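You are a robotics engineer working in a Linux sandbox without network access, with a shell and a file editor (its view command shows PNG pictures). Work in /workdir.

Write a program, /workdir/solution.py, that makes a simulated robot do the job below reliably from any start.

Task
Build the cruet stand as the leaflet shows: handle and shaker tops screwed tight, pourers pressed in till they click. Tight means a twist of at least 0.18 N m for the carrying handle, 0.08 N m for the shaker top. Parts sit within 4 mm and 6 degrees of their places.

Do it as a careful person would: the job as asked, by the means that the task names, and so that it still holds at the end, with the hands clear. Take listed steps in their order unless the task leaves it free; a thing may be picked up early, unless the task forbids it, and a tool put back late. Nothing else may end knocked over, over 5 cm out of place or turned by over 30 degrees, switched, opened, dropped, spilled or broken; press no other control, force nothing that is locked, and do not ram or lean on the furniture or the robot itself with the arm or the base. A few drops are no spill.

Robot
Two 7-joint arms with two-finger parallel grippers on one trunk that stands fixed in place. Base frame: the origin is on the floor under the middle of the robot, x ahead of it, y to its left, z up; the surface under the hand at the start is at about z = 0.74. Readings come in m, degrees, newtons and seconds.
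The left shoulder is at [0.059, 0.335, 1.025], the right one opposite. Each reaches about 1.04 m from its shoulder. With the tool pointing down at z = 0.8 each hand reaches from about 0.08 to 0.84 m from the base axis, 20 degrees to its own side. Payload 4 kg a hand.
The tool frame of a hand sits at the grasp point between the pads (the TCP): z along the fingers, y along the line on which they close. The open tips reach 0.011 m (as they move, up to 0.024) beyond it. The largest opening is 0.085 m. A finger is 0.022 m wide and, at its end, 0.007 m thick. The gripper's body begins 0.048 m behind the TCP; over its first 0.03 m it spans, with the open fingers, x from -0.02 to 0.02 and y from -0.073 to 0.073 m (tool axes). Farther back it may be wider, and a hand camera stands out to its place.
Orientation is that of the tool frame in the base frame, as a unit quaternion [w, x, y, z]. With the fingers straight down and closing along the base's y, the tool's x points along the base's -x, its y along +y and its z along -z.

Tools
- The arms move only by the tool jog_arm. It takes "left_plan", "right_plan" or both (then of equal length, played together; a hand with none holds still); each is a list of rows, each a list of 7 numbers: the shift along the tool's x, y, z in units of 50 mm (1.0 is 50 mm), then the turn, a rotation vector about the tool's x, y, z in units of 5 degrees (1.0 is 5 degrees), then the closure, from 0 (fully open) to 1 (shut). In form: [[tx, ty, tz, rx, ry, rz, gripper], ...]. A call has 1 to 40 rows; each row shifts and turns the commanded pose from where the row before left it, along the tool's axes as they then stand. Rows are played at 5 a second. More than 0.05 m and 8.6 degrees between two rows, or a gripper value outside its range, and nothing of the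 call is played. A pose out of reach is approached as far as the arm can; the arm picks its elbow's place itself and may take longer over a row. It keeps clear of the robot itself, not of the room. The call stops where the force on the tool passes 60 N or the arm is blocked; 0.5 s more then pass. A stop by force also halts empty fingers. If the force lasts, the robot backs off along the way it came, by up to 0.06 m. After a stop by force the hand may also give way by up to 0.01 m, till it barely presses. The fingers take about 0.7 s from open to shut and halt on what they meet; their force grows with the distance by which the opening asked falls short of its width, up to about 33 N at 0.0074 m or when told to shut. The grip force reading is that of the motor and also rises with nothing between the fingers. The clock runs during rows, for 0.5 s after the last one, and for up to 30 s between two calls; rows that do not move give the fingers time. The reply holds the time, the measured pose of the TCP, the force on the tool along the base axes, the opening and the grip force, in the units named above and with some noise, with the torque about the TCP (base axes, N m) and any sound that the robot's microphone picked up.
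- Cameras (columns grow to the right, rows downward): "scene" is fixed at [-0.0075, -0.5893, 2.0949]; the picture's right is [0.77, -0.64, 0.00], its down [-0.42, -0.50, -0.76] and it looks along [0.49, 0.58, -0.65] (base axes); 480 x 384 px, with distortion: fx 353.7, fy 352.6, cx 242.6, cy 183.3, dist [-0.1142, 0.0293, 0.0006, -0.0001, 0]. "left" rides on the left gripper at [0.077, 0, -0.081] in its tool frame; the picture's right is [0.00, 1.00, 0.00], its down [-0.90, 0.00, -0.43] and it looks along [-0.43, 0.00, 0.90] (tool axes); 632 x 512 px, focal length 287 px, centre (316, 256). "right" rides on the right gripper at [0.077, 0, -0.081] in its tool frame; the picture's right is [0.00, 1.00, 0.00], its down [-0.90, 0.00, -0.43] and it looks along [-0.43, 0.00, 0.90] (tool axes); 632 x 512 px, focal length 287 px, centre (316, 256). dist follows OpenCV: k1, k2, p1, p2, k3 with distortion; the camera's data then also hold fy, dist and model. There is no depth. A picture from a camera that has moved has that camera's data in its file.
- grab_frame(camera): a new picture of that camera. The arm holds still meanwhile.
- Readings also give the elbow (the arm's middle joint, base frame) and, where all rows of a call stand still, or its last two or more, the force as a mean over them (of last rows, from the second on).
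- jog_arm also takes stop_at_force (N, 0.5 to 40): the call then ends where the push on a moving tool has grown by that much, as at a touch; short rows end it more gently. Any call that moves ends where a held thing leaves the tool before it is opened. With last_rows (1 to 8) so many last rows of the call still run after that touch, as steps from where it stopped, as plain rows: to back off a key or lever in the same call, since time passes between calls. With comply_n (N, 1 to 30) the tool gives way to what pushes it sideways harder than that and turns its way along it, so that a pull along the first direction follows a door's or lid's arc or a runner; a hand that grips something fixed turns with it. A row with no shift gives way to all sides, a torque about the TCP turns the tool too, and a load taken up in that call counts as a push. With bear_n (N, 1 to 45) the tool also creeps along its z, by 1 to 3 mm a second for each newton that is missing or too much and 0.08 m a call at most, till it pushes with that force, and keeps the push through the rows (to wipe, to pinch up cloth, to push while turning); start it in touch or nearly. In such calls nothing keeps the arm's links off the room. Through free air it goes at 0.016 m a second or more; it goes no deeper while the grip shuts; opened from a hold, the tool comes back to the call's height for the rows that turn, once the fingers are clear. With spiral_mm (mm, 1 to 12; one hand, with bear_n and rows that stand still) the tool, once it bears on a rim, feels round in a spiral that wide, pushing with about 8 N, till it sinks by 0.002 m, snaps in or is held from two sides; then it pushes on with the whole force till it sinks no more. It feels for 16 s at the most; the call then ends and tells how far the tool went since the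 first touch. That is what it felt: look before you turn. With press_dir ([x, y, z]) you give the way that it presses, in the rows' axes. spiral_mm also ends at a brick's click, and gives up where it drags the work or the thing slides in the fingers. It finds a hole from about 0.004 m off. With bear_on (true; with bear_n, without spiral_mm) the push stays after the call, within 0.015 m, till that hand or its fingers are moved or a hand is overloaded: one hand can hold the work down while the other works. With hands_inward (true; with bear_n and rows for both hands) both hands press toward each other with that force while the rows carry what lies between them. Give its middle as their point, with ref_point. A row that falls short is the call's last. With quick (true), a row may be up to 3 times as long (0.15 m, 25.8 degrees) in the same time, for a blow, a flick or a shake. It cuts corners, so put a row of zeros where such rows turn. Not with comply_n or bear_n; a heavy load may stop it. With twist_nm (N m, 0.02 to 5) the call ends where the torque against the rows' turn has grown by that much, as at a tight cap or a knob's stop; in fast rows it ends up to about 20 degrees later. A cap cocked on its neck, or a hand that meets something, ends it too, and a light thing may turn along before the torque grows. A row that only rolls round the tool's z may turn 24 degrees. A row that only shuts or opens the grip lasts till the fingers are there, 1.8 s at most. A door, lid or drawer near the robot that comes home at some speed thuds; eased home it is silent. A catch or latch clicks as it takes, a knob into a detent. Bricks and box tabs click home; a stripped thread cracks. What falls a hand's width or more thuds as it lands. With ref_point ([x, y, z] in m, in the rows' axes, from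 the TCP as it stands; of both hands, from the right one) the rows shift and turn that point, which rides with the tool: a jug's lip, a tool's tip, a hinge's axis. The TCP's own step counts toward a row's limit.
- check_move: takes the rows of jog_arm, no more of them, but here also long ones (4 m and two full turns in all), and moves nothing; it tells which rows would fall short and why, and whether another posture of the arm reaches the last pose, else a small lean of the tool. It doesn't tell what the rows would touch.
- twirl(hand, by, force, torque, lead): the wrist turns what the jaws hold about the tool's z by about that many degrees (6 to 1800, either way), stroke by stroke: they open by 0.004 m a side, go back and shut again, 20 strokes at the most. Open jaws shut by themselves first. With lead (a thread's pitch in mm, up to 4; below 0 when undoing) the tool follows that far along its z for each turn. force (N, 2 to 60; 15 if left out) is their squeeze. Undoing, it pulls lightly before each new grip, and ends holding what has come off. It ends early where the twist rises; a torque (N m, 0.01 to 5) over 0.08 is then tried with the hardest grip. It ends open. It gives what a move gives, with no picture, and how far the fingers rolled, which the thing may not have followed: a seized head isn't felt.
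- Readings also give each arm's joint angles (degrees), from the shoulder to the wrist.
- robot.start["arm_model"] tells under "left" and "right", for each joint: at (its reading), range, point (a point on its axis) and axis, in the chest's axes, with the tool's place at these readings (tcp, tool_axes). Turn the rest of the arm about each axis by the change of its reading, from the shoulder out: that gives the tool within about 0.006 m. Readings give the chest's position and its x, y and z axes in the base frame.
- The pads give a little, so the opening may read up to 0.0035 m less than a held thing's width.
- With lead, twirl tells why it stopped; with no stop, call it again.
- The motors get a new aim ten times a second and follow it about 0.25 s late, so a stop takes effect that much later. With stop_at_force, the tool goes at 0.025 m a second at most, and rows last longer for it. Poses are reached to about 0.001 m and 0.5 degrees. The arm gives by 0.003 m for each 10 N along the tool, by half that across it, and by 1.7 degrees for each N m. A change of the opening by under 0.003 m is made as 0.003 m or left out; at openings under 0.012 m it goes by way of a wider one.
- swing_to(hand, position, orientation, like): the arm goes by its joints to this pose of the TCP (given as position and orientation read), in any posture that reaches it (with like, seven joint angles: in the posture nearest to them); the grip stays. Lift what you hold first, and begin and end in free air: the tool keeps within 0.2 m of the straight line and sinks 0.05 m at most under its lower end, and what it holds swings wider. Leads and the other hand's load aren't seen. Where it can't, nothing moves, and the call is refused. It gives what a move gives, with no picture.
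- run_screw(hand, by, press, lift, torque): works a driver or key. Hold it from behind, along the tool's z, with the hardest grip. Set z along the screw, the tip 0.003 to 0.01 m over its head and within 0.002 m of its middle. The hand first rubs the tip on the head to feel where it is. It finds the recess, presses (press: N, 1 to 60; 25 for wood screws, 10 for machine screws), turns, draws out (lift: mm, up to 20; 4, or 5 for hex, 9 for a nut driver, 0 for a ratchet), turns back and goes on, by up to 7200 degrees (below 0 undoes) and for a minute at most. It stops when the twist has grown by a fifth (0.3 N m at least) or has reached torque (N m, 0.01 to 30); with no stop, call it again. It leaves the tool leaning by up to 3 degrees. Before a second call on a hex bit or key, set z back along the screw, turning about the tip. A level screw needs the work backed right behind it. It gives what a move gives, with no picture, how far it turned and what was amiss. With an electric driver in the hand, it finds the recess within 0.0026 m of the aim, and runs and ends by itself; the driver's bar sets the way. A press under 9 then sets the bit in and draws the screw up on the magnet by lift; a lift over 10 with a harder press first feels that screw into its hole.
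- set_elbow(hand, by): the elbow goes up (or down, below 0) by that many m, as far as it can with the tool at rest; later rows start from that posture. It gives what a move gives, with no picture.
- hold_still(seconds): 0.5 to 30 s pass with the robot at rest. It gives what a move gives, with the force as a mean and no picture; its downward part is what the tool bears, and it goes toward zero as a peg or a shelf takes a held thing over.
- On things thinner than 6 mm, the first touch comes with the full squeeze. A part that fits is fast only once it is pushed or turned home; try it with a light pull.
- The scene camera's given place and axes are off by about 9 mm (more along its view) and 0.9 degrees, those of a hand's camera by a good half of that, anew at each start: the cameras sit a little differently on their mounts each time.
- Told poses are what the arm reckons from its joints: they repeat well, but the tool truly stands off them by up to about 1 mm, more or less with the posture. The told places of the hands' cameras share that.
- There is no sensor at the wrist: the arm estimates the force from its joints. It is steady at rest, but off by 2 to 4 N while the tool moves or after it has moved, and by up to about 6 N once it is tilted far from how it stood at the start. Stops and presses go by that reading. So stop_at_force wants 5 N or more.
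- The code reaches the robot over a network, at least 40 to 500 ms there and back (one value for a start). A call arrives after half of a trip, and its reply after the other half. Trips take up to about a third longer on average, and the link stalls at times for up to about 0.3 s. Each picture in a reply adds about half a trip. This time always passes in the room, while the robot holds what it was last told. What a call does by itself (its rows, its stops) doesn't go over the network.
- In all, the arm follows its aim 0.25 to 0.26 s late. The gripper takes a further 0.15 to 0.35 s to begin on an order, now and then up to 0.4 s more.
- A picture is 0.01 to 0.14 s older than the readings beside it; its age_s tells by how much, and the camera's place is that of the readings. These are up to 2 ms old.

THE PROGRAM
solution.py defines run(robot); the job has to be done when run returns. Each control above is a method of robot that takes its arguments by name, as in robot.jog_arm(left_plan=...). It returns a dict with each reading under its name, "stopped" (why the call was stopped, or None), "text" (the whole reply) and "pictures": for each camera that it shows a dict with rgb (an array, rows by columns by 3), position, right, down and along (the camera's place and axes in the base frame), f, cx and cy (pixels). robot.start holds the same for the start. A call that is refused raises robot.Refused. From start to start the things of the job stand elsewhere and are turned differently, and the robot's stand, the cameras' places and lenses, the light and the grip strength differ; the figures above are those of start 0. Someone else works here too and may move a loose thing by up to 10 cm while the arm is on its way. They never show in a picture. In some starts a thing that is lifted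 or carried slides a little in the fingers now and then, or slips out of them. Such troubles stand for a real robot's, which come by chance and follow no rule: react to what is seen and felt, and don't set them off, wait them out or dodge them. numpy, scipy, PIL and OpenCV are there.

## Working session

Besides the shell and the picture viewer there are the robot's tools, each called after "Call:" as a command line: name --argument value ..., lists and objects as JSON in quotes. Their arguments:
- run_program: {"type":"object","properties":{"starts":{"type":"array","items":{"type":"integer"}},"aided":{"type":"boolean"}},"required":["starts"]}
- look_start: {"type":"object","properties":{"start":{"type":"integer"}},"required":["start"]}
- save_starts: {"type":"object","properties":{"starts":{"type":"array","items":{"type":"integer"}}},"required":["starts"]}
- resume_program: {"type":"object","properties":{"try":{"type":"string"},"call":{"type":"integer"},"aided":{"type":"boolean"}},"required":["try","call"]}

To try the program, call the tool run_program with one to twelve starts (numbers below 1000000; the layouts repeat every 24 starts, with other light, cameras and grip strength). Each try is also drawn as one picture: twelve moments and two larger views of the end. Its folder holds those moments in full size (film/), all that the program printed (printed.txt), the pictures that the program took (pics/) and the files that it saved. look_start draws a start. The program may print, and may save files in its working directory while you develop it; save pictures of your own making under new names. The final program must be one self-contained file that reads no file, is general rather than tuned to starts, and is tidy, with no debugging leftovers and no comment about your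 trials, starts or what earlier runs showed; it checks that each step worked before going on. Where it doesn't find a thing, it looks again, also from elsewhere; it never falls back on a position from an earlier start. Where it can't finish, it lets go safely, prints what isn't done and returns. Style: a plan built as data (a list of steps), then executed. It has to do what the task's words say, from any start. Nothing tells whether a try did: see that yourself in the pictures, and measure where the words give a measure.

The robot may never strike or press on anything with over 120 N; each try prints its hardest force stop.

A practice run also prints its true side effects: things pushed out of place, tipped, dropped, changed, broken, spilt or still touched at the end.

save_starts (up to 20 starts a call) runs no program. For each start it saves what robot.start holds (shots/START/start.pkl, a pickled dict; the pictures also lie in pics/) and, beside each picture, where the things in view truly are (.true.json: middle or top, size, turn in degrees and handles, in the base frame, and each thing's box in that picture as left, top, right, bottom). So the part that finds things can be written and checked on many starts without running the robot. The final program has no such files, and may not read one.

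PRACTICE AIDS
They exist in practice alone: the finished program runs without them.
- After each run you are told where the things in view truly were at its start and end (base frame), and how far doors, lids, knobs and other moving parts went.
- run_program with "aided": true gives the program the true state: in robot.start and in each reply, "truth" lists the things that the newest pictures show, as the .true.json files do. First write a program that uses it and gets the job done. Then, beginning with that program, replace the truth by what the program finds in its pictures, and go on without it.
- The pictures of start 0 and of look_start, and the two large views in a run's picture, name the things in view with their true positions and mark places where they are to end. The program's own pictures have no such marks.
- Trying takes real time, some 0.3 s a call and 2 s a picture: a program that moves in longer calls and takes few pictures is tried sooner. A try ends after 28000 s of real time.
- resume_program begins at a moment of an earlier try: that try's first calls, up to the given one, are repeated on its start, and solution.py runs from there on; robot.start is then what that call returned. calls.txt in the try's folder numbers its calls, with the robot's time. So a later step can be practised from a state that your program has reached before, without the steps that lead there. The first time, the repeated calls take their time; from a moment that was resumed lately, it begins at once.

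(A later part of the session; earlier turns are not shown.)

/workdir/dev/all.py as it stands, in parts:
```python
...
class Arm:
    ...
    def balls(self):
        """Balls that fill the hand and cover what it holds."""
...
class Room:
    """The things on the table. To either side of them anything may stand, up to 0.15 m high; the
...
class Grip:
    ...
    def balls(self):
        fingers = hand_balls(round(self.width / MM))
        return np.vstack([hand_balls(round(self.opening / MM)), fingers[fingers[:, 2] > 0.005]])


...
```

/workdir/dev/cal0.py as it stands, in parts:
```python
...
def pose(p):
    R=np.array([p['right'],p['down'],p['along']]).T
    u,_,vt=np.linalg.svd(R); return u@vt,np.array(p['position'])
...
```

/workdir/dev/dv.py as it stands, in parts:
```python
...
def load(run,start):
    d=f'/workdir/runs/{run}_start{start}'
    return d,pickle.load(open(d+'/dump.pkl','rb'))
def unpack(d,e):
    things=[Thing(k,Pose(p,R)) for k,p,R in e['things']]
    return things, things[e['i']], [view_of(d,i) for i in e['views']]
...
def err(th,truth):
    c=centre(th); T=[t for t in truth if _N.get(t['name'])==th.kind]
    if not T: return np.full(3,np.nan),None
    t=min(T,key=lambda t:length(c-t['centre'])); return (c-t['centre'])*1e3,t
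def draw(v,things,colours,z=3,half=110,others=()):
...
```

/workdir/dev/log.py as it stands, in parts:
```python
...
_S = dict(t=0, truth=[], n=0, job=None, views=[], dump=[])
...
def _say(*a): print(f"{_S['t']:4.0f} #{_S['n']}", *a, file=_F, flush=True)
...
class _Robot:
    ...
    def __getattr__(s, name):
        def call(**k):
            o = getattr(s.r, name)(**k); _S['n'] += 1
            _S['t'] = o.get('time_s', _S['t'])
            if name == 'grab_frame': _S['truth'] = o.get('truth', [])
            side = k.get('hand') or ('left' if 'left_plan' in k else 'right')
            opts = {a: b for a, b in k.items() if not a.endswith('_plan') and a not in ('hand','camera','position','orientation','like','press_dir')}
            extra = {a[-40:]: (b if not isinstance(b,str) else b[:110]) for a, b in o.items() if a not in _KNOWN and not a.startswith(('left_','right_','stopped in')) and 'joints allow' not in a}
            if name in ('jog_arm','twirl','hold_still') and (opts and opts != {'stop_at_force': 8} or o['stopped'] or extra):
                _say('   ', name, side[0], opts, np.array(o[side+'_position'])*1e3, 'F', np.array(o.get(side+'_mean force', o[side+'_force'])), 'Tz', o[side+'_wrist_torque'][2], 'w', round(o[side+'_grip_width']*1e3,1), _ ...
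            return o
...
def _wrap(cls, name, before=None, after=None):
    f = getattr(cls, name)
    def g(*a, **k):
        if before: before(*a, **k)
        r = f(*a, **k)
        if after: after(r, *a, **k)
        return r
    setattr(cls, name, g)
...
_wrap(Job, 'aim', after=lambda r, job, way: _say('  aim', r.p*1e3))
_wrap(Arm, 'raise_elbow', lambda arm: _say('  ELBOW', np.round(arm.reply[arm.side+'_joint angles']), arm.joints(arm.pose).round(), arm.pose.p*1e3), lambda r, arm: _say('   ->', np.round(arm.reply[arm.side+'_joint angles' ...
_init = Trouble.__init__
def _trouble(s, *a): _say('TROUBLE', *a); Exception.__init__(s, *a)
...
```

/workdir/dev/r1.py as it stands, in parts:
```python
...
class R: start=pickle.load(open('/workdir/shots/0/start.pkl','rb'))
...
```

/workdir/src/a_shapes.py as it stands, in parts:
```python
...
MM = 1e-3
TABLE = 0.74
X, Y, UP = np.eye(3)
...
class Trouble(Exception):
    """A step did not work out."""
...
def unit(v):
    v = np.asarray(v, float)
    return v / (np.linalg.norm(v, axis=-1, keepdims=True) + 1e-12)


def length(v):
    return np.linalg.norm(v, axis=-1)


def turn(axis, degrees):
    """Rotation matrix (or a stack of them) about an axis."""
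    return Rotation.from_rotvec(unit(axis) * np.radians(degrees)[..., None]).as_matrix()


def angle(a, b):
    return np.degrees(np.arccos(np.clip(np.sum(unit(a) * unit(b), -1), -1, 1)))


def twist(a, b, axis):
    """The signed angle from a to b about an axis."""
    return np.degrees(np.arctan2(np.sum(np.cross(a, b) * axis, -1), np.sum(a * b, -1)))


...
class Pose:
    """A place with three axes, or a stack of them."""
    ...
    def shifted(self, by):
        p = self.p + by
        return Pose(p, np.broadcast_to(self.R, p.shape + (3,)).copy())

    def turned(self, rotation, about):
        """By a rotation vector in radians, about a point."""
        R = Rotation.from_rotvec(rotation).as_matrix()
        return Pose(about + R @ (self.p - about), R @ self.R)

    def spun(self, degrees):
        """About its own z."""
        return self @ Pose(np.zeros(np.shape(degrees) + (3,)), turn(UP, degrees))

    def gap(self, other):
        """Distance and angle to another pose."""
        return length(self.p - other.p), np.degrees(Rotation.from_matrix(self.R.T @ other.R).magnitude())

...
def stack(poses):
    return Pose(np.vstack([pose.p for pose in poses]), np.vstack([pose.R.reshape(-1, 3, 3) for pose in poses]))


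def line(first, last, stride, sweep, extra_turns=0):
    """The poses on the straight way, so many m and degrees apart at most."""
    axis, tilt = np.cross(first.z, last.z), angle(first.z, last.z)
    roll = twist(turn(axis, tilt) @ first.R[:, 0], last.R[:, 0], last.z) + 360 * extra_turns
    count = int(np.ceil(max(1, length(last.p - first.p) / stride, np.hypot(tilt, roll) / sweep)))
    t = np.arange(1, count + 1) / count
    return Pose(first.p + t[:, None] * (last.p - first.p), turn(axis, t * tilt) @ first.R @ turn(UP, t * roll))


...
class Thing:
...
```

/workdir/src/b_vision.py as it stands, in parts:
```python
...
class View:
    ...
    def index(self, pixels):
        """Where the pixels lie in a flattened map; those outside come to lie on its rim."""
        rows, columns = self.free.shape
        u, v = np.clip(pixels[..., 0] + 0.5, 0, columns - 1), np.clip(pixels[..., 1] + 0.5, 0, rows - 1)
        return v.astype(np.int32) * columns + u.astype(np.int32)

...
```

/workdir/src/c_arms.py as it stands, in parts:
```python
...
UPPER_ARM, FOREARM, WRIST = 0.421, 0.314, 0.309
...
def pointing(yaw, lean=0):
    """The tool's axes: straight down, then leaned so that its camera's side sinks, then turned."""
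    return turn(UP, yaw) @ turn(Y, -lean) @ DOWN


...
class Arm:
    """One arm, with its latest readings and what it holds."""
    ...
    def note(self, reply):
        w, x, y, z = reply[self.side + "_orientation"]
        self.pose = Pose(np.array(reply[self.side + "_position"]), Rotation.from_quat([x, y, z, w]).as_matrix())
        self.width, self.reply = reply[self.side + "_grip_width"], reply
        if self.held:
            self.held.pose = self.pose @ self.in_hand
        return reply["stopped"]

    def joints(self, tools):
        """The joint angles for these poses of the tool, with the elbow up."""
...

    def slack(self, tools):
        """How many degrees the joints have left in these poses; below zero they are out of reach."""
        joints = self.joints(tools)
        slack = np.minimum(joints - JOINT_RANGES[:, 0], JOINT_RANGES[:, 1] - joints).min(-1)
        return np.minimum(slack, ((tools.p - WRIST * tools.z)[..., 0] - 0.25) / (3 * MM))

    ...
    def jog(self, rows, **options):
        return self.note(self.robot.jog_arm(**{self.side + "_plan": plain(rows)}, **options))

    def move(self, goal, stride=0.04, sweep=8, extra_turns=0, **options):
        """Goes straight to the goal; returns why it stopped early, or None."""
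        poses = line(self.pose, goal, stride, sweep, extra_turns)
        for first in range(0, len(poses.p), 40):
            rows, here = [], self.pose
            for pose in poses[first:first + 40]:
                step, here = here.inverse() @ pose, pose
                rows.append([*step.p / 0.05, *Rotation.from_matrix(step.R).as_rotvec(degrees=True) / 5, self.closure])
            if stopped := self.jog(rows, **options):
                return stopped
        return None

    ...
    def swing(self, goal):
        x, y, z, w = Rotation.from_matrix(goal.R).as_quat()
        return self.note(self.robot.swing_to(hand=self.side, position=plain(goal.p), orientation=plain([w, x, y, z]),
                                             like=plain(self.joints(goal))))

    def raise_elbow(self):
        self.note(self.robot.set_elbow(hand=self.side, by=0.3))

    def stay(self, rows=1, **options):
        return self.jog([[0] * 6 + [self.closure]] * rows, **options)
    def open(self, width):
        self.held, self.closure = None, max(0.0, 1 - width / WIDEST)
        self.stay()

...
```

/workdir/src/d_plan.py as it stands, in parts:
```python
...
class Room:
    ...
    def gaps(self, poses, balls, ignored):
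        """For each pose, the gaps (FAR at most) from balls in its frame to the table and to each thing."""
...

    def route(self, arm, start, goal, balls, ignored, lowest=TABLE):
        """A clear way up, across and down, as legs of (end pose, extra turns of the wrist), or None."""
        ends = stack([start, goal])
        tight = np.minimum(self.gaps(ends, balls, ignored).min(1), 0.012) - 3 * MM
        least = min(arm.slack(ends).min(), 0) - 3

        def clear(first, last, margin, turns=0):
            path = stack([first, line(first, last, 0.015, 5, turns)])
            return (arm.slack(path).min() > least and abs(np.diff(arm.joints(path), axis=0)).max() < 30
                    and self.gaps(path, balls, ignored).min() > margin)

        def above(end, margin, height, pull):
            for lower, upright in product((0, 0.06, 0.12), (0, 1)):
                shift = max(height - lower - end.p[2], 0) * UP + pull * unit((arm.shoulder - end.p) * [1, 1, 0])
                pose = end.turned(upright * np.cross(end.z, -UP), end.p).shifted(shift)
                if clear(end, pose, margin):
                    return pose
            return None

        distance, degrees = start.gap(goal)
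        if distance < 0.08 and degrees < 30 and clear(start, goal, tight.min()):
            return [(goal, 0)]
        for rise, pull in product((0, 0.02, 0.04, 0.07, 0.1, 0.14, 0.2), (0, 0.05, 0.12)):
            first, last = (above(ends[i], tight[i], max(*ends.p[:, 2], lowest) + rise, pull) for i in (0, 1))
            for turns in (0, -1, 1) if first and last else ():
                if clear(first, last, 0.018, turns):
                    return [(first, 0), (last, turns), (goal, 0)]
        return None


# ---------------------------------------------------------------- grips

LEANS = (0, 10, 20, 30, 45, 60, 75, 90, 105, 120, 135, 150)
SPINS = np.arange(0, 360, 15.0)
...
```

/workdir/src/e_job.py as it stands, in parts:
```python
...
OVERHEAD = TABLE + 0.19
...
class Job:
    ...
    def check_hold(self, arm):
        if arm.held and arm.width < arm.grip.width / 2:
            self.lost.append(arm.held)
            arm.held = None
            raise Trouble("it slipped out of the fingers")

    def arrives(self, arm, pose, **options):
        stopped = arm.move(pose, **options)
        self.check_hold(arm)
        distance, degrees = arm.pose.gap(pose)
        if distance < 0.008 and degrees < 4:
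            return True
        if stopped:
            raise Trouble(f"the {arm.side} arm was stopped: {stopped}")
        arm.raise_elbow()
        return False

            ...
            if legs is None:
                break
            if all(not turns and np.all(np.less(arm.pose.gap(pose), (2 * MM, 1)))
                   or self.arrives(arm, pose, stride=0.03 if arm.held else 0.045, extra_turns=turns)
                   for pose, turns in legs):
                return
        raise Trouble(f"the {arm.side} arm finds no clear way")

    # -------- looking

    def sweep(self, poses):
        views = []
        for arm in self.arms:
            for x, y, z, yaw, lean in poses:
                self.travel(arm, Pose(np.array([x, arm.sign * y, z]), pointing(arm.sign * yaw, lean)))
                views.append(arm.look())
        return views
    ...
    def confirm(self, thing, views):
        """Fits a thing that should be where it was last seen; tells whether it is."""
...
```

```bash
cd /workdir && cat > dev/test_swing.py <<'EOF'

np.set_printoptions(precision=1, suppress=True, linewidth=220)
def run(robot):
    arm = Arm(robot, 'left')
    def say(tag, goal, t0):
        r = arm.reply
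        print(tag, f"dt {r['time_s']-t0:.1f} gap {arm.pose.gap(goal)[0]*1e3:.1f} {arm.pose.gap(goal)[1]:.1f}", np.round(r['left_joint angles']), arm.joints(goal).round(), np.array(r['left_force']), r['stopped'])
    def sw(goal):
        t0 = arm.reply['time_s']
        try: arm.swing(goal)
        except robot.Refused as e: print('REFUSED', e); return
        say('swing', goal, t0)
    def mv(goal, **k):
        t0 = arm.reply['time_s']; arm.move(goal, **k); say('move ', goal, t0)
    P = lambda x,y,z,yaw,lean=0: Pose(np.array([x,y,z]), pointing(yaw,lean))
    sw(arm.rest); print(arm.reply['text'])
    for g in [P(.45,.28,1.03,12), P(.45,.28,1.03,260), P(.45,.28,1.03,260), P(.45,.28,1.0,250), P(.6,.1,1.0,200,-20), P(.4,0,.98,0,30), P(.4,.3,.95,100,-30), P(.66,.38,1.0,90)]:
        sw(g)
    for g in [P(.66,.38,1.0,180), P(.66,.38,1.0,260), P(.66,.38,.95,260), P(.45,.1,.95,260), P(.45,.1,.95,130), P(.45,.1,.95,0)]:
        mv(g, stride=.045)
    sw(arm.pose)
    for g in [P(.45,.1,.95,130), P(.45,.1,.95,250), P(.45,.1,.95,130),P(.45,.1,.95,0)]:
        t0 = arm.reply['time_s']
        roll = twist(arm.pose.R[:,0], g.R[:,0], g.z); n = int(np.ceil(abs(roll)/23))
        arm.jog([[0,0,0,0,0,roll/n/5,0]]*n); say('roll ', g, t0)
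    sw(arm.rest)
EOF
cat src/a_shapes.py src/b_vision.py src/c_arms.py dev/test_swing.py > solution.py
```

```text
(no output)
```

Call:
run_program --starts '[0]'

```text
start 0: the program ran to its end; ended at 77 s after 21 calls; force stops 0; side effects: none; picture: runs/020_start0/film.png
truly, at the start (base frame, m): cruet stand middle [0.636, 0.026, 0.774], turned 74.0 degrees; holed rail middle [0.643, 0.249, 0.774], turned -68.0 degrees; green oil cruet middle [0.781, -0.24, 0.806], turned -88.0 degrees; brown vinegar cruet middle [0.778, -0.15, 0.806], turned -88.0 degrees; white salt shaker middle [0.691, -0.278, 0.783], turned -126.0 degrees; black pepper shaker middle [0.691, -0.144, 0.783], turned 117.0 degrees; blue toothpick pot middle [0.701, -0.198, 0.783], turned -88.0 degrees; carrying handle middle [0.744, 0.239, 0.772], turned -144.0 degrees; pourer middle [0.723, 0.346, 0.772], turned -68.0 degrees; pourer middle [0.745, 0.29, 0.772], turned -68.0 degrees; shaker top middle [0.629, -0.186, 0.758], turned -118.0 degrees; shaker top middle [0.605, -0.125, 0.758], turned 74.0 degrees; red drying board middle [0.694, 0.27, 0.756], turned -68.0 degrees; white cruet board middle [0.701, -0.198, 0.745], turned -88.0 degrees; blue saucer middle [0.62, -0.55, 0.758], turned -90.0 degrees
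truly, at the end (base frame, m): cruet stand middle [0.636, 0.026, 0.774], turned 74.0 degrees; holed rail middle [0.643, 0.249, 0.774], turned -68.0 degrees; green oil cruet middle [0.781, -0.24, 0.806], turned -88.0 degrees; brown vinegar cruet middle [0.778, -0.15, 0.806], turned -88.0 degrees; white salt shaker middle [0.691, -0.278, 0.783], turned -126.0 degrees; black pepper shaker middle [0.691, -0.144, 0.783], turned 117.0 degrees; blue toothpick pot middle [0.701, -0.198, 0.783], turned -88.0 degrees; carrying handle middle [0.744, 0.239, 0.772], turned -144.0 degrees; pourer middle [0.723, 0.346, 0.772], turned -68.0 degrees; pourer middle [0.745, 0.29, 0.772], turned -68.0 degrees; shaker top middle [0.629, -0.186, 0.758], turned -118.0 degrees; shaker top middle [0.605, -0.125, 0.758], turned 74.0 degrees; white cruet board middle [0.701, -0.198, 0.745], turned -88.0 degrees; blue saucer middle [0.62, -0.55, 0.758], turned -90.0 degrees
0.4361, 1.3859]
chest position: [-0.0001, 0.0001, 1.025]
chest axes: [[1.0, 0.0, 0.0], [0.0, 1.0, 0.0], [0.0, 0.0, 1.0]]
swing dt 4.7 gap 0.5 0.3 [  5.  13.  -4.  95.   1.  72. 160.] [  8.  13.   0.  95.  -0.  72. 160.] [-1.4  4.1 -0.8] None
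swing dt 13.2 gap 0.1 0.3 [  8.  13.   1.  95.  -0.  72. -86.] [  8.  13.   0.  95.  -0.  72. -88.] [-1.1  1.1  0. ] None
swing dt 0.9 gap 0.1 0.2 [  8.  13.   2.  95.  -0.  72. -87.] [  8.  13.   0.  95.  -0.  72. -88.] [-0.8  1.3 -0.2] None
swing dt 1.3 gap 0.8 0.3 [  7.  14.   0.  99.  -0.  67. -77.] [  8.  15.   0.  98.   0.  67. -78.] [ 0.3  0.5 -0.2] None
swing dt 1.9 gap 0.2 0.2 [ 31.  31.   0.  77.  18.  61. -58.] [ 32.  31.   0.  76.  18.  61. -59.] [-0.7  1.9  0.3] None
swing dt 8.5 gap 0.6 0.3 [ 60.  17.   0. 108.  38.  45.  95.] [ 61.  17.   0. 107.  37.  46.  95.] [ 0.1 -0.1  1.3] None
swing dt 4.5 gap 0.2 0.2 [-20.  15.   2. 118. -35.  59. 123.] [-20.  15.   0. 119. -35.  58. 122.] [-0.7 -0.5  0. ] None
swing dt 3.8 gap 0.4 0.2 [-5. 44.  0. 50. -0. 86. 95.] [-4. 43.  0. 50.  0. 86. 94.] [-2.2  1.5  0. ] None
move  dt 3.0 gap 0.4 0.2 [  2.  44.  18.  51. -12.  87.  12.] [-4. 43.  0. 50. -0. 86.  4.] [-0.9  1.4 -1.5] None
move  dt 2.6 gap 0.6 0.1 [  9.  45.  35.  52. -24.  89. -62.] [ -4.  43.   0.  50.  -0.  86. -76.] [-1.2  0.9 -0.5] None
move  dt 1.0 gap 0.2 0.1 [ 10.  47.  34.  59. -25.  81. -61.] [ -4.  45.   0.  57.   0.  78. -76.] [-0.2 -0.2 -1. ] None
move  dt 3.0 gap 0.9 0.1 [ 55.  27.  37.  94. -17.  64. -94.] [  31.   25.    0.   93.   -0.   62. -111.] [ 0.1  0.9 -2.2] None
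move  dt 4.8 gap 0.8 0.2 [34. 24.  5. 94. -2. 62. 22.] [31. 25.  0. 93. -0. 62. 19.] [-1.2  2.5 -1.1] None
move  dt 4.0 gap 0.7 0.3 [ 13.  27. -26.  93.  13.  63. 138.] [ 31.  25.   0.  93.  -0.  62. 149.] [-0.7  0.1 -0.5] None
swing dt 1.8 gap 0.9 0.1 [ 28.  25.  -3.  93.   2.  62. 148.] [ 31.  25.   0.  93.  -0.  62. 149.] [-0.7 -0.2 -1.6] None
roll  dt 2.6 gap 0.8 0.4 [ 74.  41.  75.  95. -41.  76.  58.] [31. 25.  0. 93. -0. 62. 19.] [-0.8  0.6 -0.3] None
roll  dt 2.5 gap 1.0 0.3 [ 76.  60. 100.  95. -59.  96. -46.] [  31.   25.    0.   93.   -0.   62. -101.] [-1.6  2.1 -2. ] None
roll  dt 2.1 gap 0.1 0.7 [42. 24. 16. 94. -8. 62. 27.] [31. 25.  0. 93. -0. 62. 19.] [-0.4  0.8 -2.9] None
roll  dt 2.4 gap 1.2 0.3 [-11.  53. -85.  92.  53.  84. 103.] [ 31.  25.   0.  93.  -0.  62. 149.] [-1.2  0.  -2.1] None
swing dt 4.6 gap 0.5 0.0 [-26.   2.  -4. 104.   0.  74.  83.] [-21.   2.   0. 105.   0.  74.  81.] [ 0.6  0.7 -0.1] None
```

```bash
cd /workdir && python3 - <<'EOF'
import re
def sub(f, a, b):
    s=open(f).read(); assert s.count(a)==1,(f,a,s.count(a)); open(f,'w').write(s.replace(a,b))
sub('src/a_shapes.py','''def line(first, last, stride, sweep, extra_turns=0):''','''def line(first, last, stride, sweep):''')
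sub('src/a_shapes.py','''last.R[:, 0], last.z) + 360 * extra_turns''','''last.R[:, 0], last.z)''')
sub('src/c_arms.py','''    def slack(self, tools):''','''    def arc(self, first, last):
        """The poses that the tool passes when the joints turn evenly from one pose to the other."""
        ends = self.joints(first), self.joints(last)
        joints, poses = np.linspace(*ends, 3 + int(np.max(abs(ends[1] - ends[0]) / [2, 2, 2, 2, 3, 3, 6]))), Pose(self.shoulder)
        for i, link in enumerate((0, UPPER_ARM, 0, FOREARM, 0, WRIST, 0)):
            axis = Y if i % 2 else self.sign * (UP if i else -UP)
            poses = poses @ Pose(np.zeros(3), turn(axis, joints[:, i])) @ Pose(link * UP)
        return poses.spun(180)

    def slack(self, tools):''')
sub('src/c_arms.py','''    def move(self, goal, stride=0.04, sweep=8, extra_turns=0, **options):
        """Goes straight to the goal; returns why it stopped early, or None."""
        poses = line(self.pose, goal, stride, sweep, extra_turns)''','''    def move(self, goal, stride=0.04, sweep=8, **options):
        """Goes straight to the goal; returns why it stopped early, or None."""
        poses = line(self.pose, goal, stride, sweep)''')
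sub('src/c_arms.py','''    def raise_elbow(self):
        self.note(self.robot.set_elbow(hand=self.side, by=0.3))

''','')
s=open('src/d_plan.py').read()
a=s.index('    def route('); b=s.index('# ---------------------------------------------------------------- grips')
s=s[:a]+'''    def route(self, arm, start, goal, balls, ignored, lowest=TABLE):
        """A clear way, or None: the goal alone where a short straight move will do, else the
        poses to go straight up to, to swing across to, and to go straight down to."""
        ends = stack([start, goal])
        tight = np.minimum(self.gaps(ends, balls, ignored).min(1), 0.012) - 3 * MM
        least = min(arm.slack(ends).min(), 0) - 3

        def clear(path, margin):
            return (arm.slack(path).min() > least and abs(np.diff(arm.joints(path), axis=0)).max() < 30
                    and self.gaps(path, balls, ignored).min() > margin)

        def straight(first, last):
            return stack([first, line(first, last, 0.015, 5)])

        def above(end, margin, height, pull):
            for lower, upright in product((0, 0.06, 0.12), (0, 1)):
                shift = max(height - lower - end.p[2], 0) * UP + pull * unit((arm.shoulder - end.p) * [1, 1, 0])
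                pose = end.turned(upright * np.cross(end.z, -UP), end.p).shifted(shift)
                if clear(straight(end, pose), margin):
                    return pose
            return None

        distance, degrees = start.gap(goal)
        if distance < 0.08 and degrees < 30 and clear(straight(start, goal), tight.min()):
            return [goal]
        for rise, pull in product((0, 0.02, 0.04, 0.07, 0.1, 0.14, 0.2), (0, 0.05, 0.12)):
            first, last = (above(ends[i], tight[i], max(*ends.p[:, 2], lowest) + rise, pull) for i in (0, 1))
            if first and last and clear(arm.arc(first, last), 0.02):
                return [first, last, goal]
        return None


'''+s[b:]
open('src/d_plan.py','w').write(s)
EOF
cat > /tmp/t.py <<'EOF'
import sys; sys.path.insert(0,'/workdir/dev')
from r1 import *
for side in('left','right'):
    a=Arm(R,side); s=a.sign
    P = lambda x,y,z,yaw,lean=0: Pose(np.array([x,s*y,z]), pointing(s*yaw,lean))
    for f,l in [(a.rest,P(.45,.28,1.03,12)),(P(.66,.38,.95,90),P(.4,0,.95,0,30)),(P(.78,.1,.9,90,-20),P(.35,.3,.9,200,30)),(P(.42,-.05,.9,90),P(.7,.35,.9,10,45))]:
        A=a.arc(f,l); d=l.p-f.p; off=length(np.cross(A.p-f.p,unit(d)))
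        print(len(A.p),np.round(A[0].gap(f),4),np.round(A[-1].gap(l),4),'off',off.max().round(3),'z',A.p[:,2].min().round(3),A.p[:,2].max().round(3),a.slack(A).min().round(1))
EOF
python3 /tmp/t.py; cat dev/h4.py
```

```text
17 [0. 0.] [0. 0.] off 0.015 z 1.03 1.05 8.0
35 [0. 0.] [0. 0.] off 0.052 z 0.947 0.952 -1.5
55 [0. 0.] [0. 0.] off 0.045 z 0.895 0.9 -18.0
46 [0. 0.] [0. 0.] off 0.076 z 0.895 0.945 -3.0
17 [0. 0.] [0. 0.] off 0.015 z 1.03 1.05 7.9
35 [0. 0.] [0. 0.] off 0.052 z 0.947 0.952 -1.5
54 [0. 0.] [0. 0.] off 0.045 z 0.895 0.9 -18.0
46 [0. 0.] [0. 0.] off 0.076 z 0.895 0.945 -3.1
from dv import *
cases=[]
for run,st in [('018',7),('018',5),('018',22),('018',23)]:
    d,D=load(run,st)
    for e in D:
        if e['tag']=='confirm' and isinstance(SHAPES[e['things'][e['i']][0]],Lathe):
            cases.append((st,)+unpack(d,e))
for k in SHAPES: templates(k)
res={}
for g in [(.4,.35),(.25,.15),(.25,.35),(.4,.15)]:
    GR[:]=g; out=[]
    for st,things,th,views in cases:
        others=[t for t in things if t is not th]
        trials=[th,jiggle(th,views,leeway_of(th))]
        m,f=max([judge(t,views,others) for t in trials],key=lambda a:a[0])
        e,t=err(f,views[-1].truth); out.append((m,*e))
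    res[g]=np.array(out)
np.set_printoptions(precision=2)
for g,o in res.items():
    ok=res[(.4,.35)][:,0]>.6
    print(g,'mark mean/min',o[ok,0].mean().round(2),o[ok,0].min().round(2),'rms',np.sqrt((o[ok,1:]**2).mean(0)),'max',abs(o[ok,1:]).max(0))
```

```bash
cd /workdir && python3 - <<'EOF'
def sub(f, a, b):
    s=open(f).read(); assert s.count(a)==1,(f,a,s.count(a)); open(f,'w').write(s.replace(a,b))
s=open('src/e_job.py').read()
a=s.index('    def arrives('); b=s.index('    # -------- looking')
s=s[:a]+'''    def check_arrival(self, arm, pose, stopped):
        self.check_hold(arm)
        distance, degrees = arm.pose.gap(pose)
        if distance > 0.008 or degrees > 4:
            raise Trouble(f"the {arm.side} arm falls short: {stopped}")

    def go(self, arm, pose, stride=0.04):
        distance, degrees = arm.pose.gap(pose)
        if distance > 1.5 * MM or degrees > 1:
            self.check_arrival(arm, pose, arm.move(pose, stride))

    def travel(self, arm, goal):
        for other in self.arms:
            if other is not arm and goal is not arm.rest and other.pose.gap(other.rest)[0] > 0.02:
                self.travel(other, other.rest)
        legs = self.room.route(arm, arm.pose, goal, arm.balls(), arm.held, TABLE if arm.held else OVERHEAD)
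        if legs is None:
            raise Trouble(f"the {arm.side} arm finds no clear way")
        for i, pose in enumerate(legs):
            if i == 1:
                self.check_arrival(arm, pose, arm.swing(pose))
            else:
                self.go(arm, pose, 0.03 if arm.held else 0.045)

'''+s[b:]
open('src/e_job.py','w').write(s)
sub('dev/log.py','''_wrap(Arm, 'raise_elbow', lambda arm: _say('  ELBOW', np.round(arm.reply[arm.side+'_joint angles']), arm.joints(arm.pose).round(), arm.pose.p*1e3), lambda r, arm: _say('   ->', np.round(arm.reply[arm.side+'_joint angles'])))
''','''def _drift(job, arm, pose, stopped):
    j, m = np.array(arm.reply[arm.side+'_joint angles']), arm.joints(arm.pose)
    if abs(j[2]) > 35 or arm.pose.gap(pose)[0] > .005: _say('  JOINTS', j.round(), m.round(), arm.pose.p*1e3, np.round(arm.pose.gap(pose), 3))
_wrap(Job, 'check_arrival', _drift)
''')
sub('dev/log.py',"not a.startswith(('left_','right_','stopped in'))","not a.startswith(('left_','right_','stopped in','stops so far'))")
sub('dev/log.py',"""            o = getattr(s.r, name)(**k); _S['n'] += 1
""","""            try: o = getattr(s.r, name)(**k); _S['n'] += 1
            except s.Refused as e: _say('REFUSED', name, str(e)[:200]); raise
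""")
EOF
cat > dev/l1.py <<'EOF'
from dv import *
import glob
RUNS=[(d.split('/')[-1][:3],int(d.split('start')[-1])) for d in sorted(glob.glob('/workdir/runs/01[89]*')+glob.glob('/workdir/runs/02*')) if glob.glob(d+'/dump.pkl')]
def cases(pred, tag='confirm'):
    for run,st in RUNS:
        d,D=load(run,st)
        for e in D:
            k,p,Rm=e['things'][e['i']]
            if e['tag']==tag and pred(Thing(k,Pose(p,Rm))):
                yield (run,st,e['views'][-1]['call'])+unpack(d,e)
class J(Job):
    def __init__(s,things): s.room=Room(); s.room.things=things; s.placed={}
if __name__=='__main__':
  for run,st,call,things,th,views in cases(lies):
    e0,t=err(th,views[-1].truth); z0=th.pose.z
    ok=J(things).confirm(th,views)
    e1,t=err(th,views[-1].truth)
    print(run,st,call,th.kind,'prior',e0,ok,'->',e1,f"tilt {angle(z0,UP):.0f} {angle(th.pose.z,UP):.0f} true {t and t['tilt']} turned {angle(z0,th.pose.z):.0f} yaw {twist(X,th.pose.z*[1,1,0],UP):.0f} {t and t['yaw']}", t and np.array(t['centre'])*1e3)
EOF
cd dev && time python3 l1.py
```

```text
018 22 112 handle prior [ 0.7 -0.5  1.4] True -> [ 1.9 -0.1  0.1] tilt 88 89 true 88 turned 1 yaw 43 141.0 [754. 273. 772.]
018 22 136 handle prior [-1.  -1.3  0.9] True -> [ 0.2 -0.8  0.7] tilt 90 88 true 88 turned 2 yaw -88 7.0 [421. 241. 754.]
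018 22 209 oil cruet prior [ 2.  -0.1 -0.2] True -> [1.4 0.5 1.3] tilt 94 96 true 92 turned 2 yaw -2 -90.0 [ 890. -300.  762.]
018 22 234 oil cruet prior [-0.   2.5 -4.2] True -> [-0.6  1.2  1.1] tilt 90 91 true 92 turned 1 yaw 90 1.0 [ 420. -242.  762.]
018 22 290 vinegar cruet prior [ 3.  1. -1.] True -> [1.3 0.9 1.3] tilt 94 96 true 92 turned 2 yaw 1 89.0 [896. -60. 762.]
018 22 316 vinegar cruet prior [0.3 0.2 5.2] True -> [0.4 0.5 1.1] tilt 90 91 true 92 turned 1 yaw 90 180.0 [ 420. -240.  762.]
018 23 161 oil cruet prior [ 2.  -0.6  0.5] True -> [ 0.9 -0.6 -3.1] tilt 93 95 true 92 turned 2 yaw -2 93.0 [ 844. -266.  762.]
018 23 166 oil cruet prior [ 0.9 -0.6 -3. ] True -> [ 1.6 -0.9  1.3] tilt 95 95 true 92 turned 1 yaw -1 93.0 [ 844. -266.  762.]
018 23 192 oil cruet prior [-0.8  1.3 -2.3] True -> [0.1 1.1 1. ] tilt 90 91 true 92 turned 1 yaw 90 -177.0 [ 421. -241.  762.]
018 23 325 pourer prior [ 2.1 -0.2  1. ] True -> [2.1 0.  0.8] tilt 88 88 true 90 turned 1 yaw -22 66.0 [730. 165. 750.]
018 23 340 pourer prior [2.3 1.3 1. ] True -> [2.2 0.1 1.1] tilt 88 87 true 90 turned 1 yaw -22 -113.0 [724. 150. 750.]
018 23 357 pourer prior [2.8 2.4 3.8] True -> [ 2.4 -0.7  0.5] tilt 88 90 true 90 turned 2 yaw -23 -113.0 [718. 135. 750.]
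018 23 383 pourer prior [ 1.2 -0.6 -0.5] True -> [1.9 0.4 0.7] tilt 90 89 true 90 turned 1 yaw -90 -180.0 [419. 241. 750.]
018 5 48 vinegar cruet prior [-1.   1.4  0.3] True -> [-0.1  0.3 -0.9] tilt 75 70 true 71 turned 5 yaw 91 9.0 [ 673. -130.  779.]
018 5 135 handle prior [ 4.   3.4 -0.7] True -> [ 0.1 -0.3  0. ] tilt 88 89 true 88 turned 1 yaw -47 -142.0 [721. 126. 772.]
018 5 142 handle prior [ 1.1  0.1 -5.1] True -> [-0.  -1.5  2.4] tilt 83 86 true 88 turned 3 yaw -47 -142.0 [721. 126. 772.]
018 5 147 handle prior [ 0.1 -0.9 -0.9] True -> [ 0.1 -1.6  2.3] tilt 87 86 true 88 turned 0 yaw -47 -142.0 [721. 126. 772.]
018 5 173 handle prior [-0.3 -1.8  1.9] True -> [ 0.5 -0.2  2.5] tilt 90 87 true 88 turned 3 yaw -89 176.0 [420. 242. 753.]
018 7 184 vinegar cruet prior [ 0.3 -3.8 -1.2] True -> [ 0.1 -2.6  0.1] tilt 91 91 true 90 turned 1 yaw -91 179.0 [ 689. -525.  763.]
018 7 212 vinegar cruet prior [-1.2 -4.3 -0.4] True -> [-0.4 -1.4  0.5] tilt 90 89 true 90 turned 1 yaw -90 -180.0 [421. 245. 763.]
018 7 356 salt shaker prior [-0.5 -0.7 -0.3] True -> [-0.7 -1.   1.1] tilt 89 92 true 90 turned 4 yaw 86 176.0 [ 694. -201.  756.]
019 1 116 handle prior [ 6.1  3.6 -3.2] True -> [ 1.2  1.2 -6.5] tilt 89 91 true 88 turned 2 yaw -53 -149.0 [673.  82. 772.]
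019 1 139 handle prior [ 0.6  3.4 -5. ] True -> [0.4 0.4 1.3] tilt 90 87 true 88 turned 3 yaw -90 175.0 [420. 236. 754.]
019 1 164 handle prior [ 0.5  0.6 -0.2] True -> [ 1.1 -0.9  0.9] tilt 90 88 true 88 turned 2 yaw -89 175.0 [420. 319. 754.]
019 10 51 pepper shaker prior [ 1.1  0.5 -3.8] True -> [-0.8 -8.9 -2.8] tilt 82 98 true 79 turned 178 yaw -93 2.0 [ 703. -118.  762.]
019 10 61 pepper shaker prior [-0.8 -8.9 -2.8] True -> [-0.2 -7.1 -2.8] tilt 98 98 true 79 turned 1 yaw -92 2.0 [ 703. -118.  762.]
019 10 155 handle prior [-0.6 -0.2 -0.3] True -> [-0.8  0.3  0.2] tilt 79 77 true 79 turned 1 yaw 22 -152.0 [686. 125. 764.]
019 10 181 handle prior [-5.9  0.   1.6] True -> [-1.3  1.8 -2.4] tilt 90 85 true 88 turned 5 yaw -90 5.0 [356. 240. 754.]
019 10 186 handle prior [-1.3  1.8 -2.4] True -> [-1.5  1.5 -2.9] tilt 85 85 true 88 turned 1 yaw -90 5.0 [356. 240. 754.]
019 22 116 handle prior [ 4.1 -1.9  1.7] True -> [2.8 0.5 0.1] tilt 88 88 true 88 turned 1 yaw 44 138.0 [751. 275. 772.]
019 22 142 handle prior [ 0.3 -1.3  0.8] True -> [-0.4 -4.2  3.6] tilt 90 103 true 88 turned 14 yaw -88 3.0 [420. 241. 754.]
019 22 147 handle prior [-0.4 -4.2  3.6] True -> [-2.9 -2.4 -6.2] tilt 103 106 true 88 turned 2 yaw -88 3.0 [420. 241. 754.]
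019 22 154 handle prior [-2.9 -2.4 -6.2] True -> [-1.7 -1.4 -3.8] tilt 106 83 true 88 turned 22 yaw -87 3.0 [420. 241. 754.]
019 22 161 handle prior [-1.7 -1.4 -3.8] True -> [ 0.3 -2.4  2. ] tilt 83 91 true 88 turned 8 yaw -89 3.0 [420. 241. 754.]
019 22 166 handle prior [ 0.3 -2.4  2. ] True -> [-0.3 -5.7  5.4] tilt 91 103 true 88 turned 12 yaw -88 3.0 [420. 241. 754.]
019 22 172 handle prior [-0.3 -5.7  5.4] True -> [ 5.6 -3.9 -0.7] tilt 103 98 true 88 turned 6 yaw -90 3.0 [420. 241. 754.]
019 22 177 handle prior [ 5.6 -3.9 -0.7] True -> [-1.1 -2.6  0.2] tilt 98 103 true 88 turned 5 yaw -88 3.0 [420. 241. 754.]
019 22 182 handle prior [-1.1 -2.6  0.2] True -> [7.  0.9 4.2] tilt 103 105 true 88 turned 9 yaw -96 3.0 [420. 241. 754.]
019 22 187 handle prior [7.  0.9 4.2] True -> [ 2.9 -0.8 -4.1] tilt 105 93 true 88 turned 12 yaw -95 3.0 [420. 241. 754.]
019 22 194 handle prior [ 2.9 -0.8 -4.1] True -> [-0.  -0.7 -3. ] tilt 93 86 true 88 turned 9 yaw -89 3.0 [420. 241. 754.]
019 22 200 handle prior [-0.  -0.7 -3. ] True -> [-0.2 -0.9 -2.4] tilt 86 86 true 88 turned 1 yaw -89 3.0 [420. 241. 754.]
019 22 273 oil cruet prior [ 1.5  0.1 -0.1] True -> [1.3 0.7 1.3] tilt 94 96 true 92 turned 2 yaw -2 -90.0 [ 890. -300.  762.]
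019 22 297 oil cruet prior [ 0.3  0.8 -0.1] True -> [-0.2  0.3  1. ] tilt 90 91 true 92 turned 1 yaw 90 1.0 [ 420. -241.  762.]
019 22 357 vinegar cruet prior [ 2.8  0.9 -1.3] True -> [1.3 0.6 1.3] tilt 94 96 true 92 turned 2 yaw 0 89.0 [896. -60. 762.]
019 22 383 vinegar cruet prior [-0.4  1.2  6.4] True -> [-0.3  0.7  1.1] tilt 90 91 true 92 turned 1 yaw 90 179.0 [ 420. -242.  762.]
019 23 162 oil cruet prior [ 2.5 -0.6  0.1] True -> [ 1.3 -0.7 -2.8] tilt 92 95 true 92 turned 3 yaw -2 93.0 [ 844. -266.  762.]
019 23 167 oil cruet prior [ 1.3 -0.7 -2.8] True -> [ 1.7 -1.1  1.3] tilt 95 95 true 92 turned 1 yaw -1 93.0 [ 844. -266.  762.]
019 23 193 oil cruet prior [ 0.2  1.2 -1.5] True -> [0.2 1.4 1. ] tilt 90 91 true 92 turned 0 yaw 90 -176.0 [ 420. -241.  762.]
019 23 331 pourer prior [2.2 0.  1.1] True -> [1.9 0.3 1. ] tilt 87 87 true 90 turned 1 yaw -22 66.0 [730. 165. 750.]
019 23 346 pourer prior [1.9 1.5 1. ] True -> [1.6 0.3 0.9] tilt 87 88 true 90 turned 2 yaw -21 -114.0 [724. 150. 750.]
019 23 363 pourer prior [1.9 1.4 0.9] True -> [ 2.2 -0.5  0.8] tilt 88 89 true 90 turned 3 yaw -23 -114.0 [718. 135. 750.]
019 23 387 pourer prior [ 0.7 -1.7  0. ] True -> [ 1.2 -0.9  0.5] tilt 90 89 true 90 turned 1 yaw -90 180.0 [419. 242. 750.]
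019 5 81 vinegar cruet prior [-1.3  2.6  1.4] True -> [-0.9  1.5 -1.2] tilt 71 73 true 71 turned 2 yaw 90 9.0 [ 673. -130.  779.]
019 7 193 vinegar cruet prior [-0.1 -2.1  0.1] True -> [ 0.1 -2.   0.1] tilt 91 91 true 90 turned 1 yaw -91 179.0 [ 689. -525.  763.]
019 7 220 vinegar cruet prior [ 0.6 -1.3  1.1] True -> [-0.7 -0.2 -3.9] tilt 90 92 true 90 turned 2 yaw -90 -180.0 [420. 242. 763.]
019 7 368 salt shaker prior [-0.4 -0.3 -0.5] True -> [-0.6 -0.6  1. ] tilt 90 92 true 90 turned 2 yaw 85 176.0 [ 694. -201.  756.]
019 7 376 salt shaker prior [-0.6 -0.6  1. ] True -> [-1.4 -9.8  1.1] tilt 92 92 true 90 turned 176 yaw -94 176.0 [ 694. -201.  756.]
019 7 385 salt shaker prior [-1.4 -9.8  1.1] True -> [-0.2  0.1  0.8] tilt 92 91 true 90 turned 177 yaw 86 176.0 [ 694. -201.  756.]
019 7 393 salt shaker prior [-0.2  0.1  0.8] True -> [ -1.3 -10.4   0.9] tilt 91 92 true 90 turned 177 yaw -94 176.0 [ 694. -201.  756.]
019 7 401 salt shaker prior [ -1.3 -10.4   0.9] True -> [0.1 0.1 0.9] tilt 92 91 true 90 turned 177 yaw 86 176.0 [ 694. -201.  756.]
019 7 410 salt shaker prior [0.1 0.1 0.9] True -> [ -1.4 -10.3   1. ] tilt 91 92 true 90 turned 177 yaw -94 176.0 [ 694. -201.  756.]
019 7 418 salt shaker prior [ -1.4 -10.3   1. ] True -> [-0.   0.2  0.9] tilt 92 91 true 90 turned 177 yaw 86 176.0 [ 694. -201.  756.]
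019 7 426 salt shaker prior [-0.   0.2  0.9] True -> [ -1.2 -10.2   0.9] tilt 91 91 true 90 turned 177 yaw -94 176.0 [ 694. -201.  756.]
019 7 434 salt shaker prior [ -1.2 -10.2   0.9] True -> [-0.1 -0.2  1. ] tilt 91 91 true 90 turned 177 yaw 86 176.0 [ 694. -201.  756.]
019 7 442 salt shaker prior [-0.1 -0.2  1. ] True -> [ -1.3 -10.2   1. ] tilt 91 92 true 90 turned 177 yaw -94 176.0 [ 694. -201.  756.]
019 7 452 salt shaker prior [ -1.3 -10.2   1. ] True -> [-0.1 -0.3  1. ] tilt 92 92 true 90 turned 177 yaw 86 176.0 [ 694. -201.  756.]
019 7 461 salt shaker prior [-0.1 -0.3  1. ] True -> [-0.8 -1.1  0.9] tilt 92 89 true 90 turned 2 yaw 86 176.0 [ 694. -201.  756.]
real	0m23.092s
user	0m21.558s
sys	0m0.797s
```

```bash
cd /workdir/dev && cat > l2.py <<'EOF'
from l1 import *
want={('019',22,142),('019',22,147),('019',1,116),('019',10,181)}
rows=[]
for run,st,call,things,th,views in cases(lies):
    if (run,st,call) in want:
        was=Thing(th.kind,th.pose)
        J(things).confirm(th,views)
        rows.append(np.vstack([draw(v,[was,th],[(0,255,0),(0,0,255)],z=2,half=120) for v in views]))
cv2.imwrite('/workdir/v/l2.png',np.hstack(rows))
EOF
python3 l2.py
```

```text
(no output)
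```

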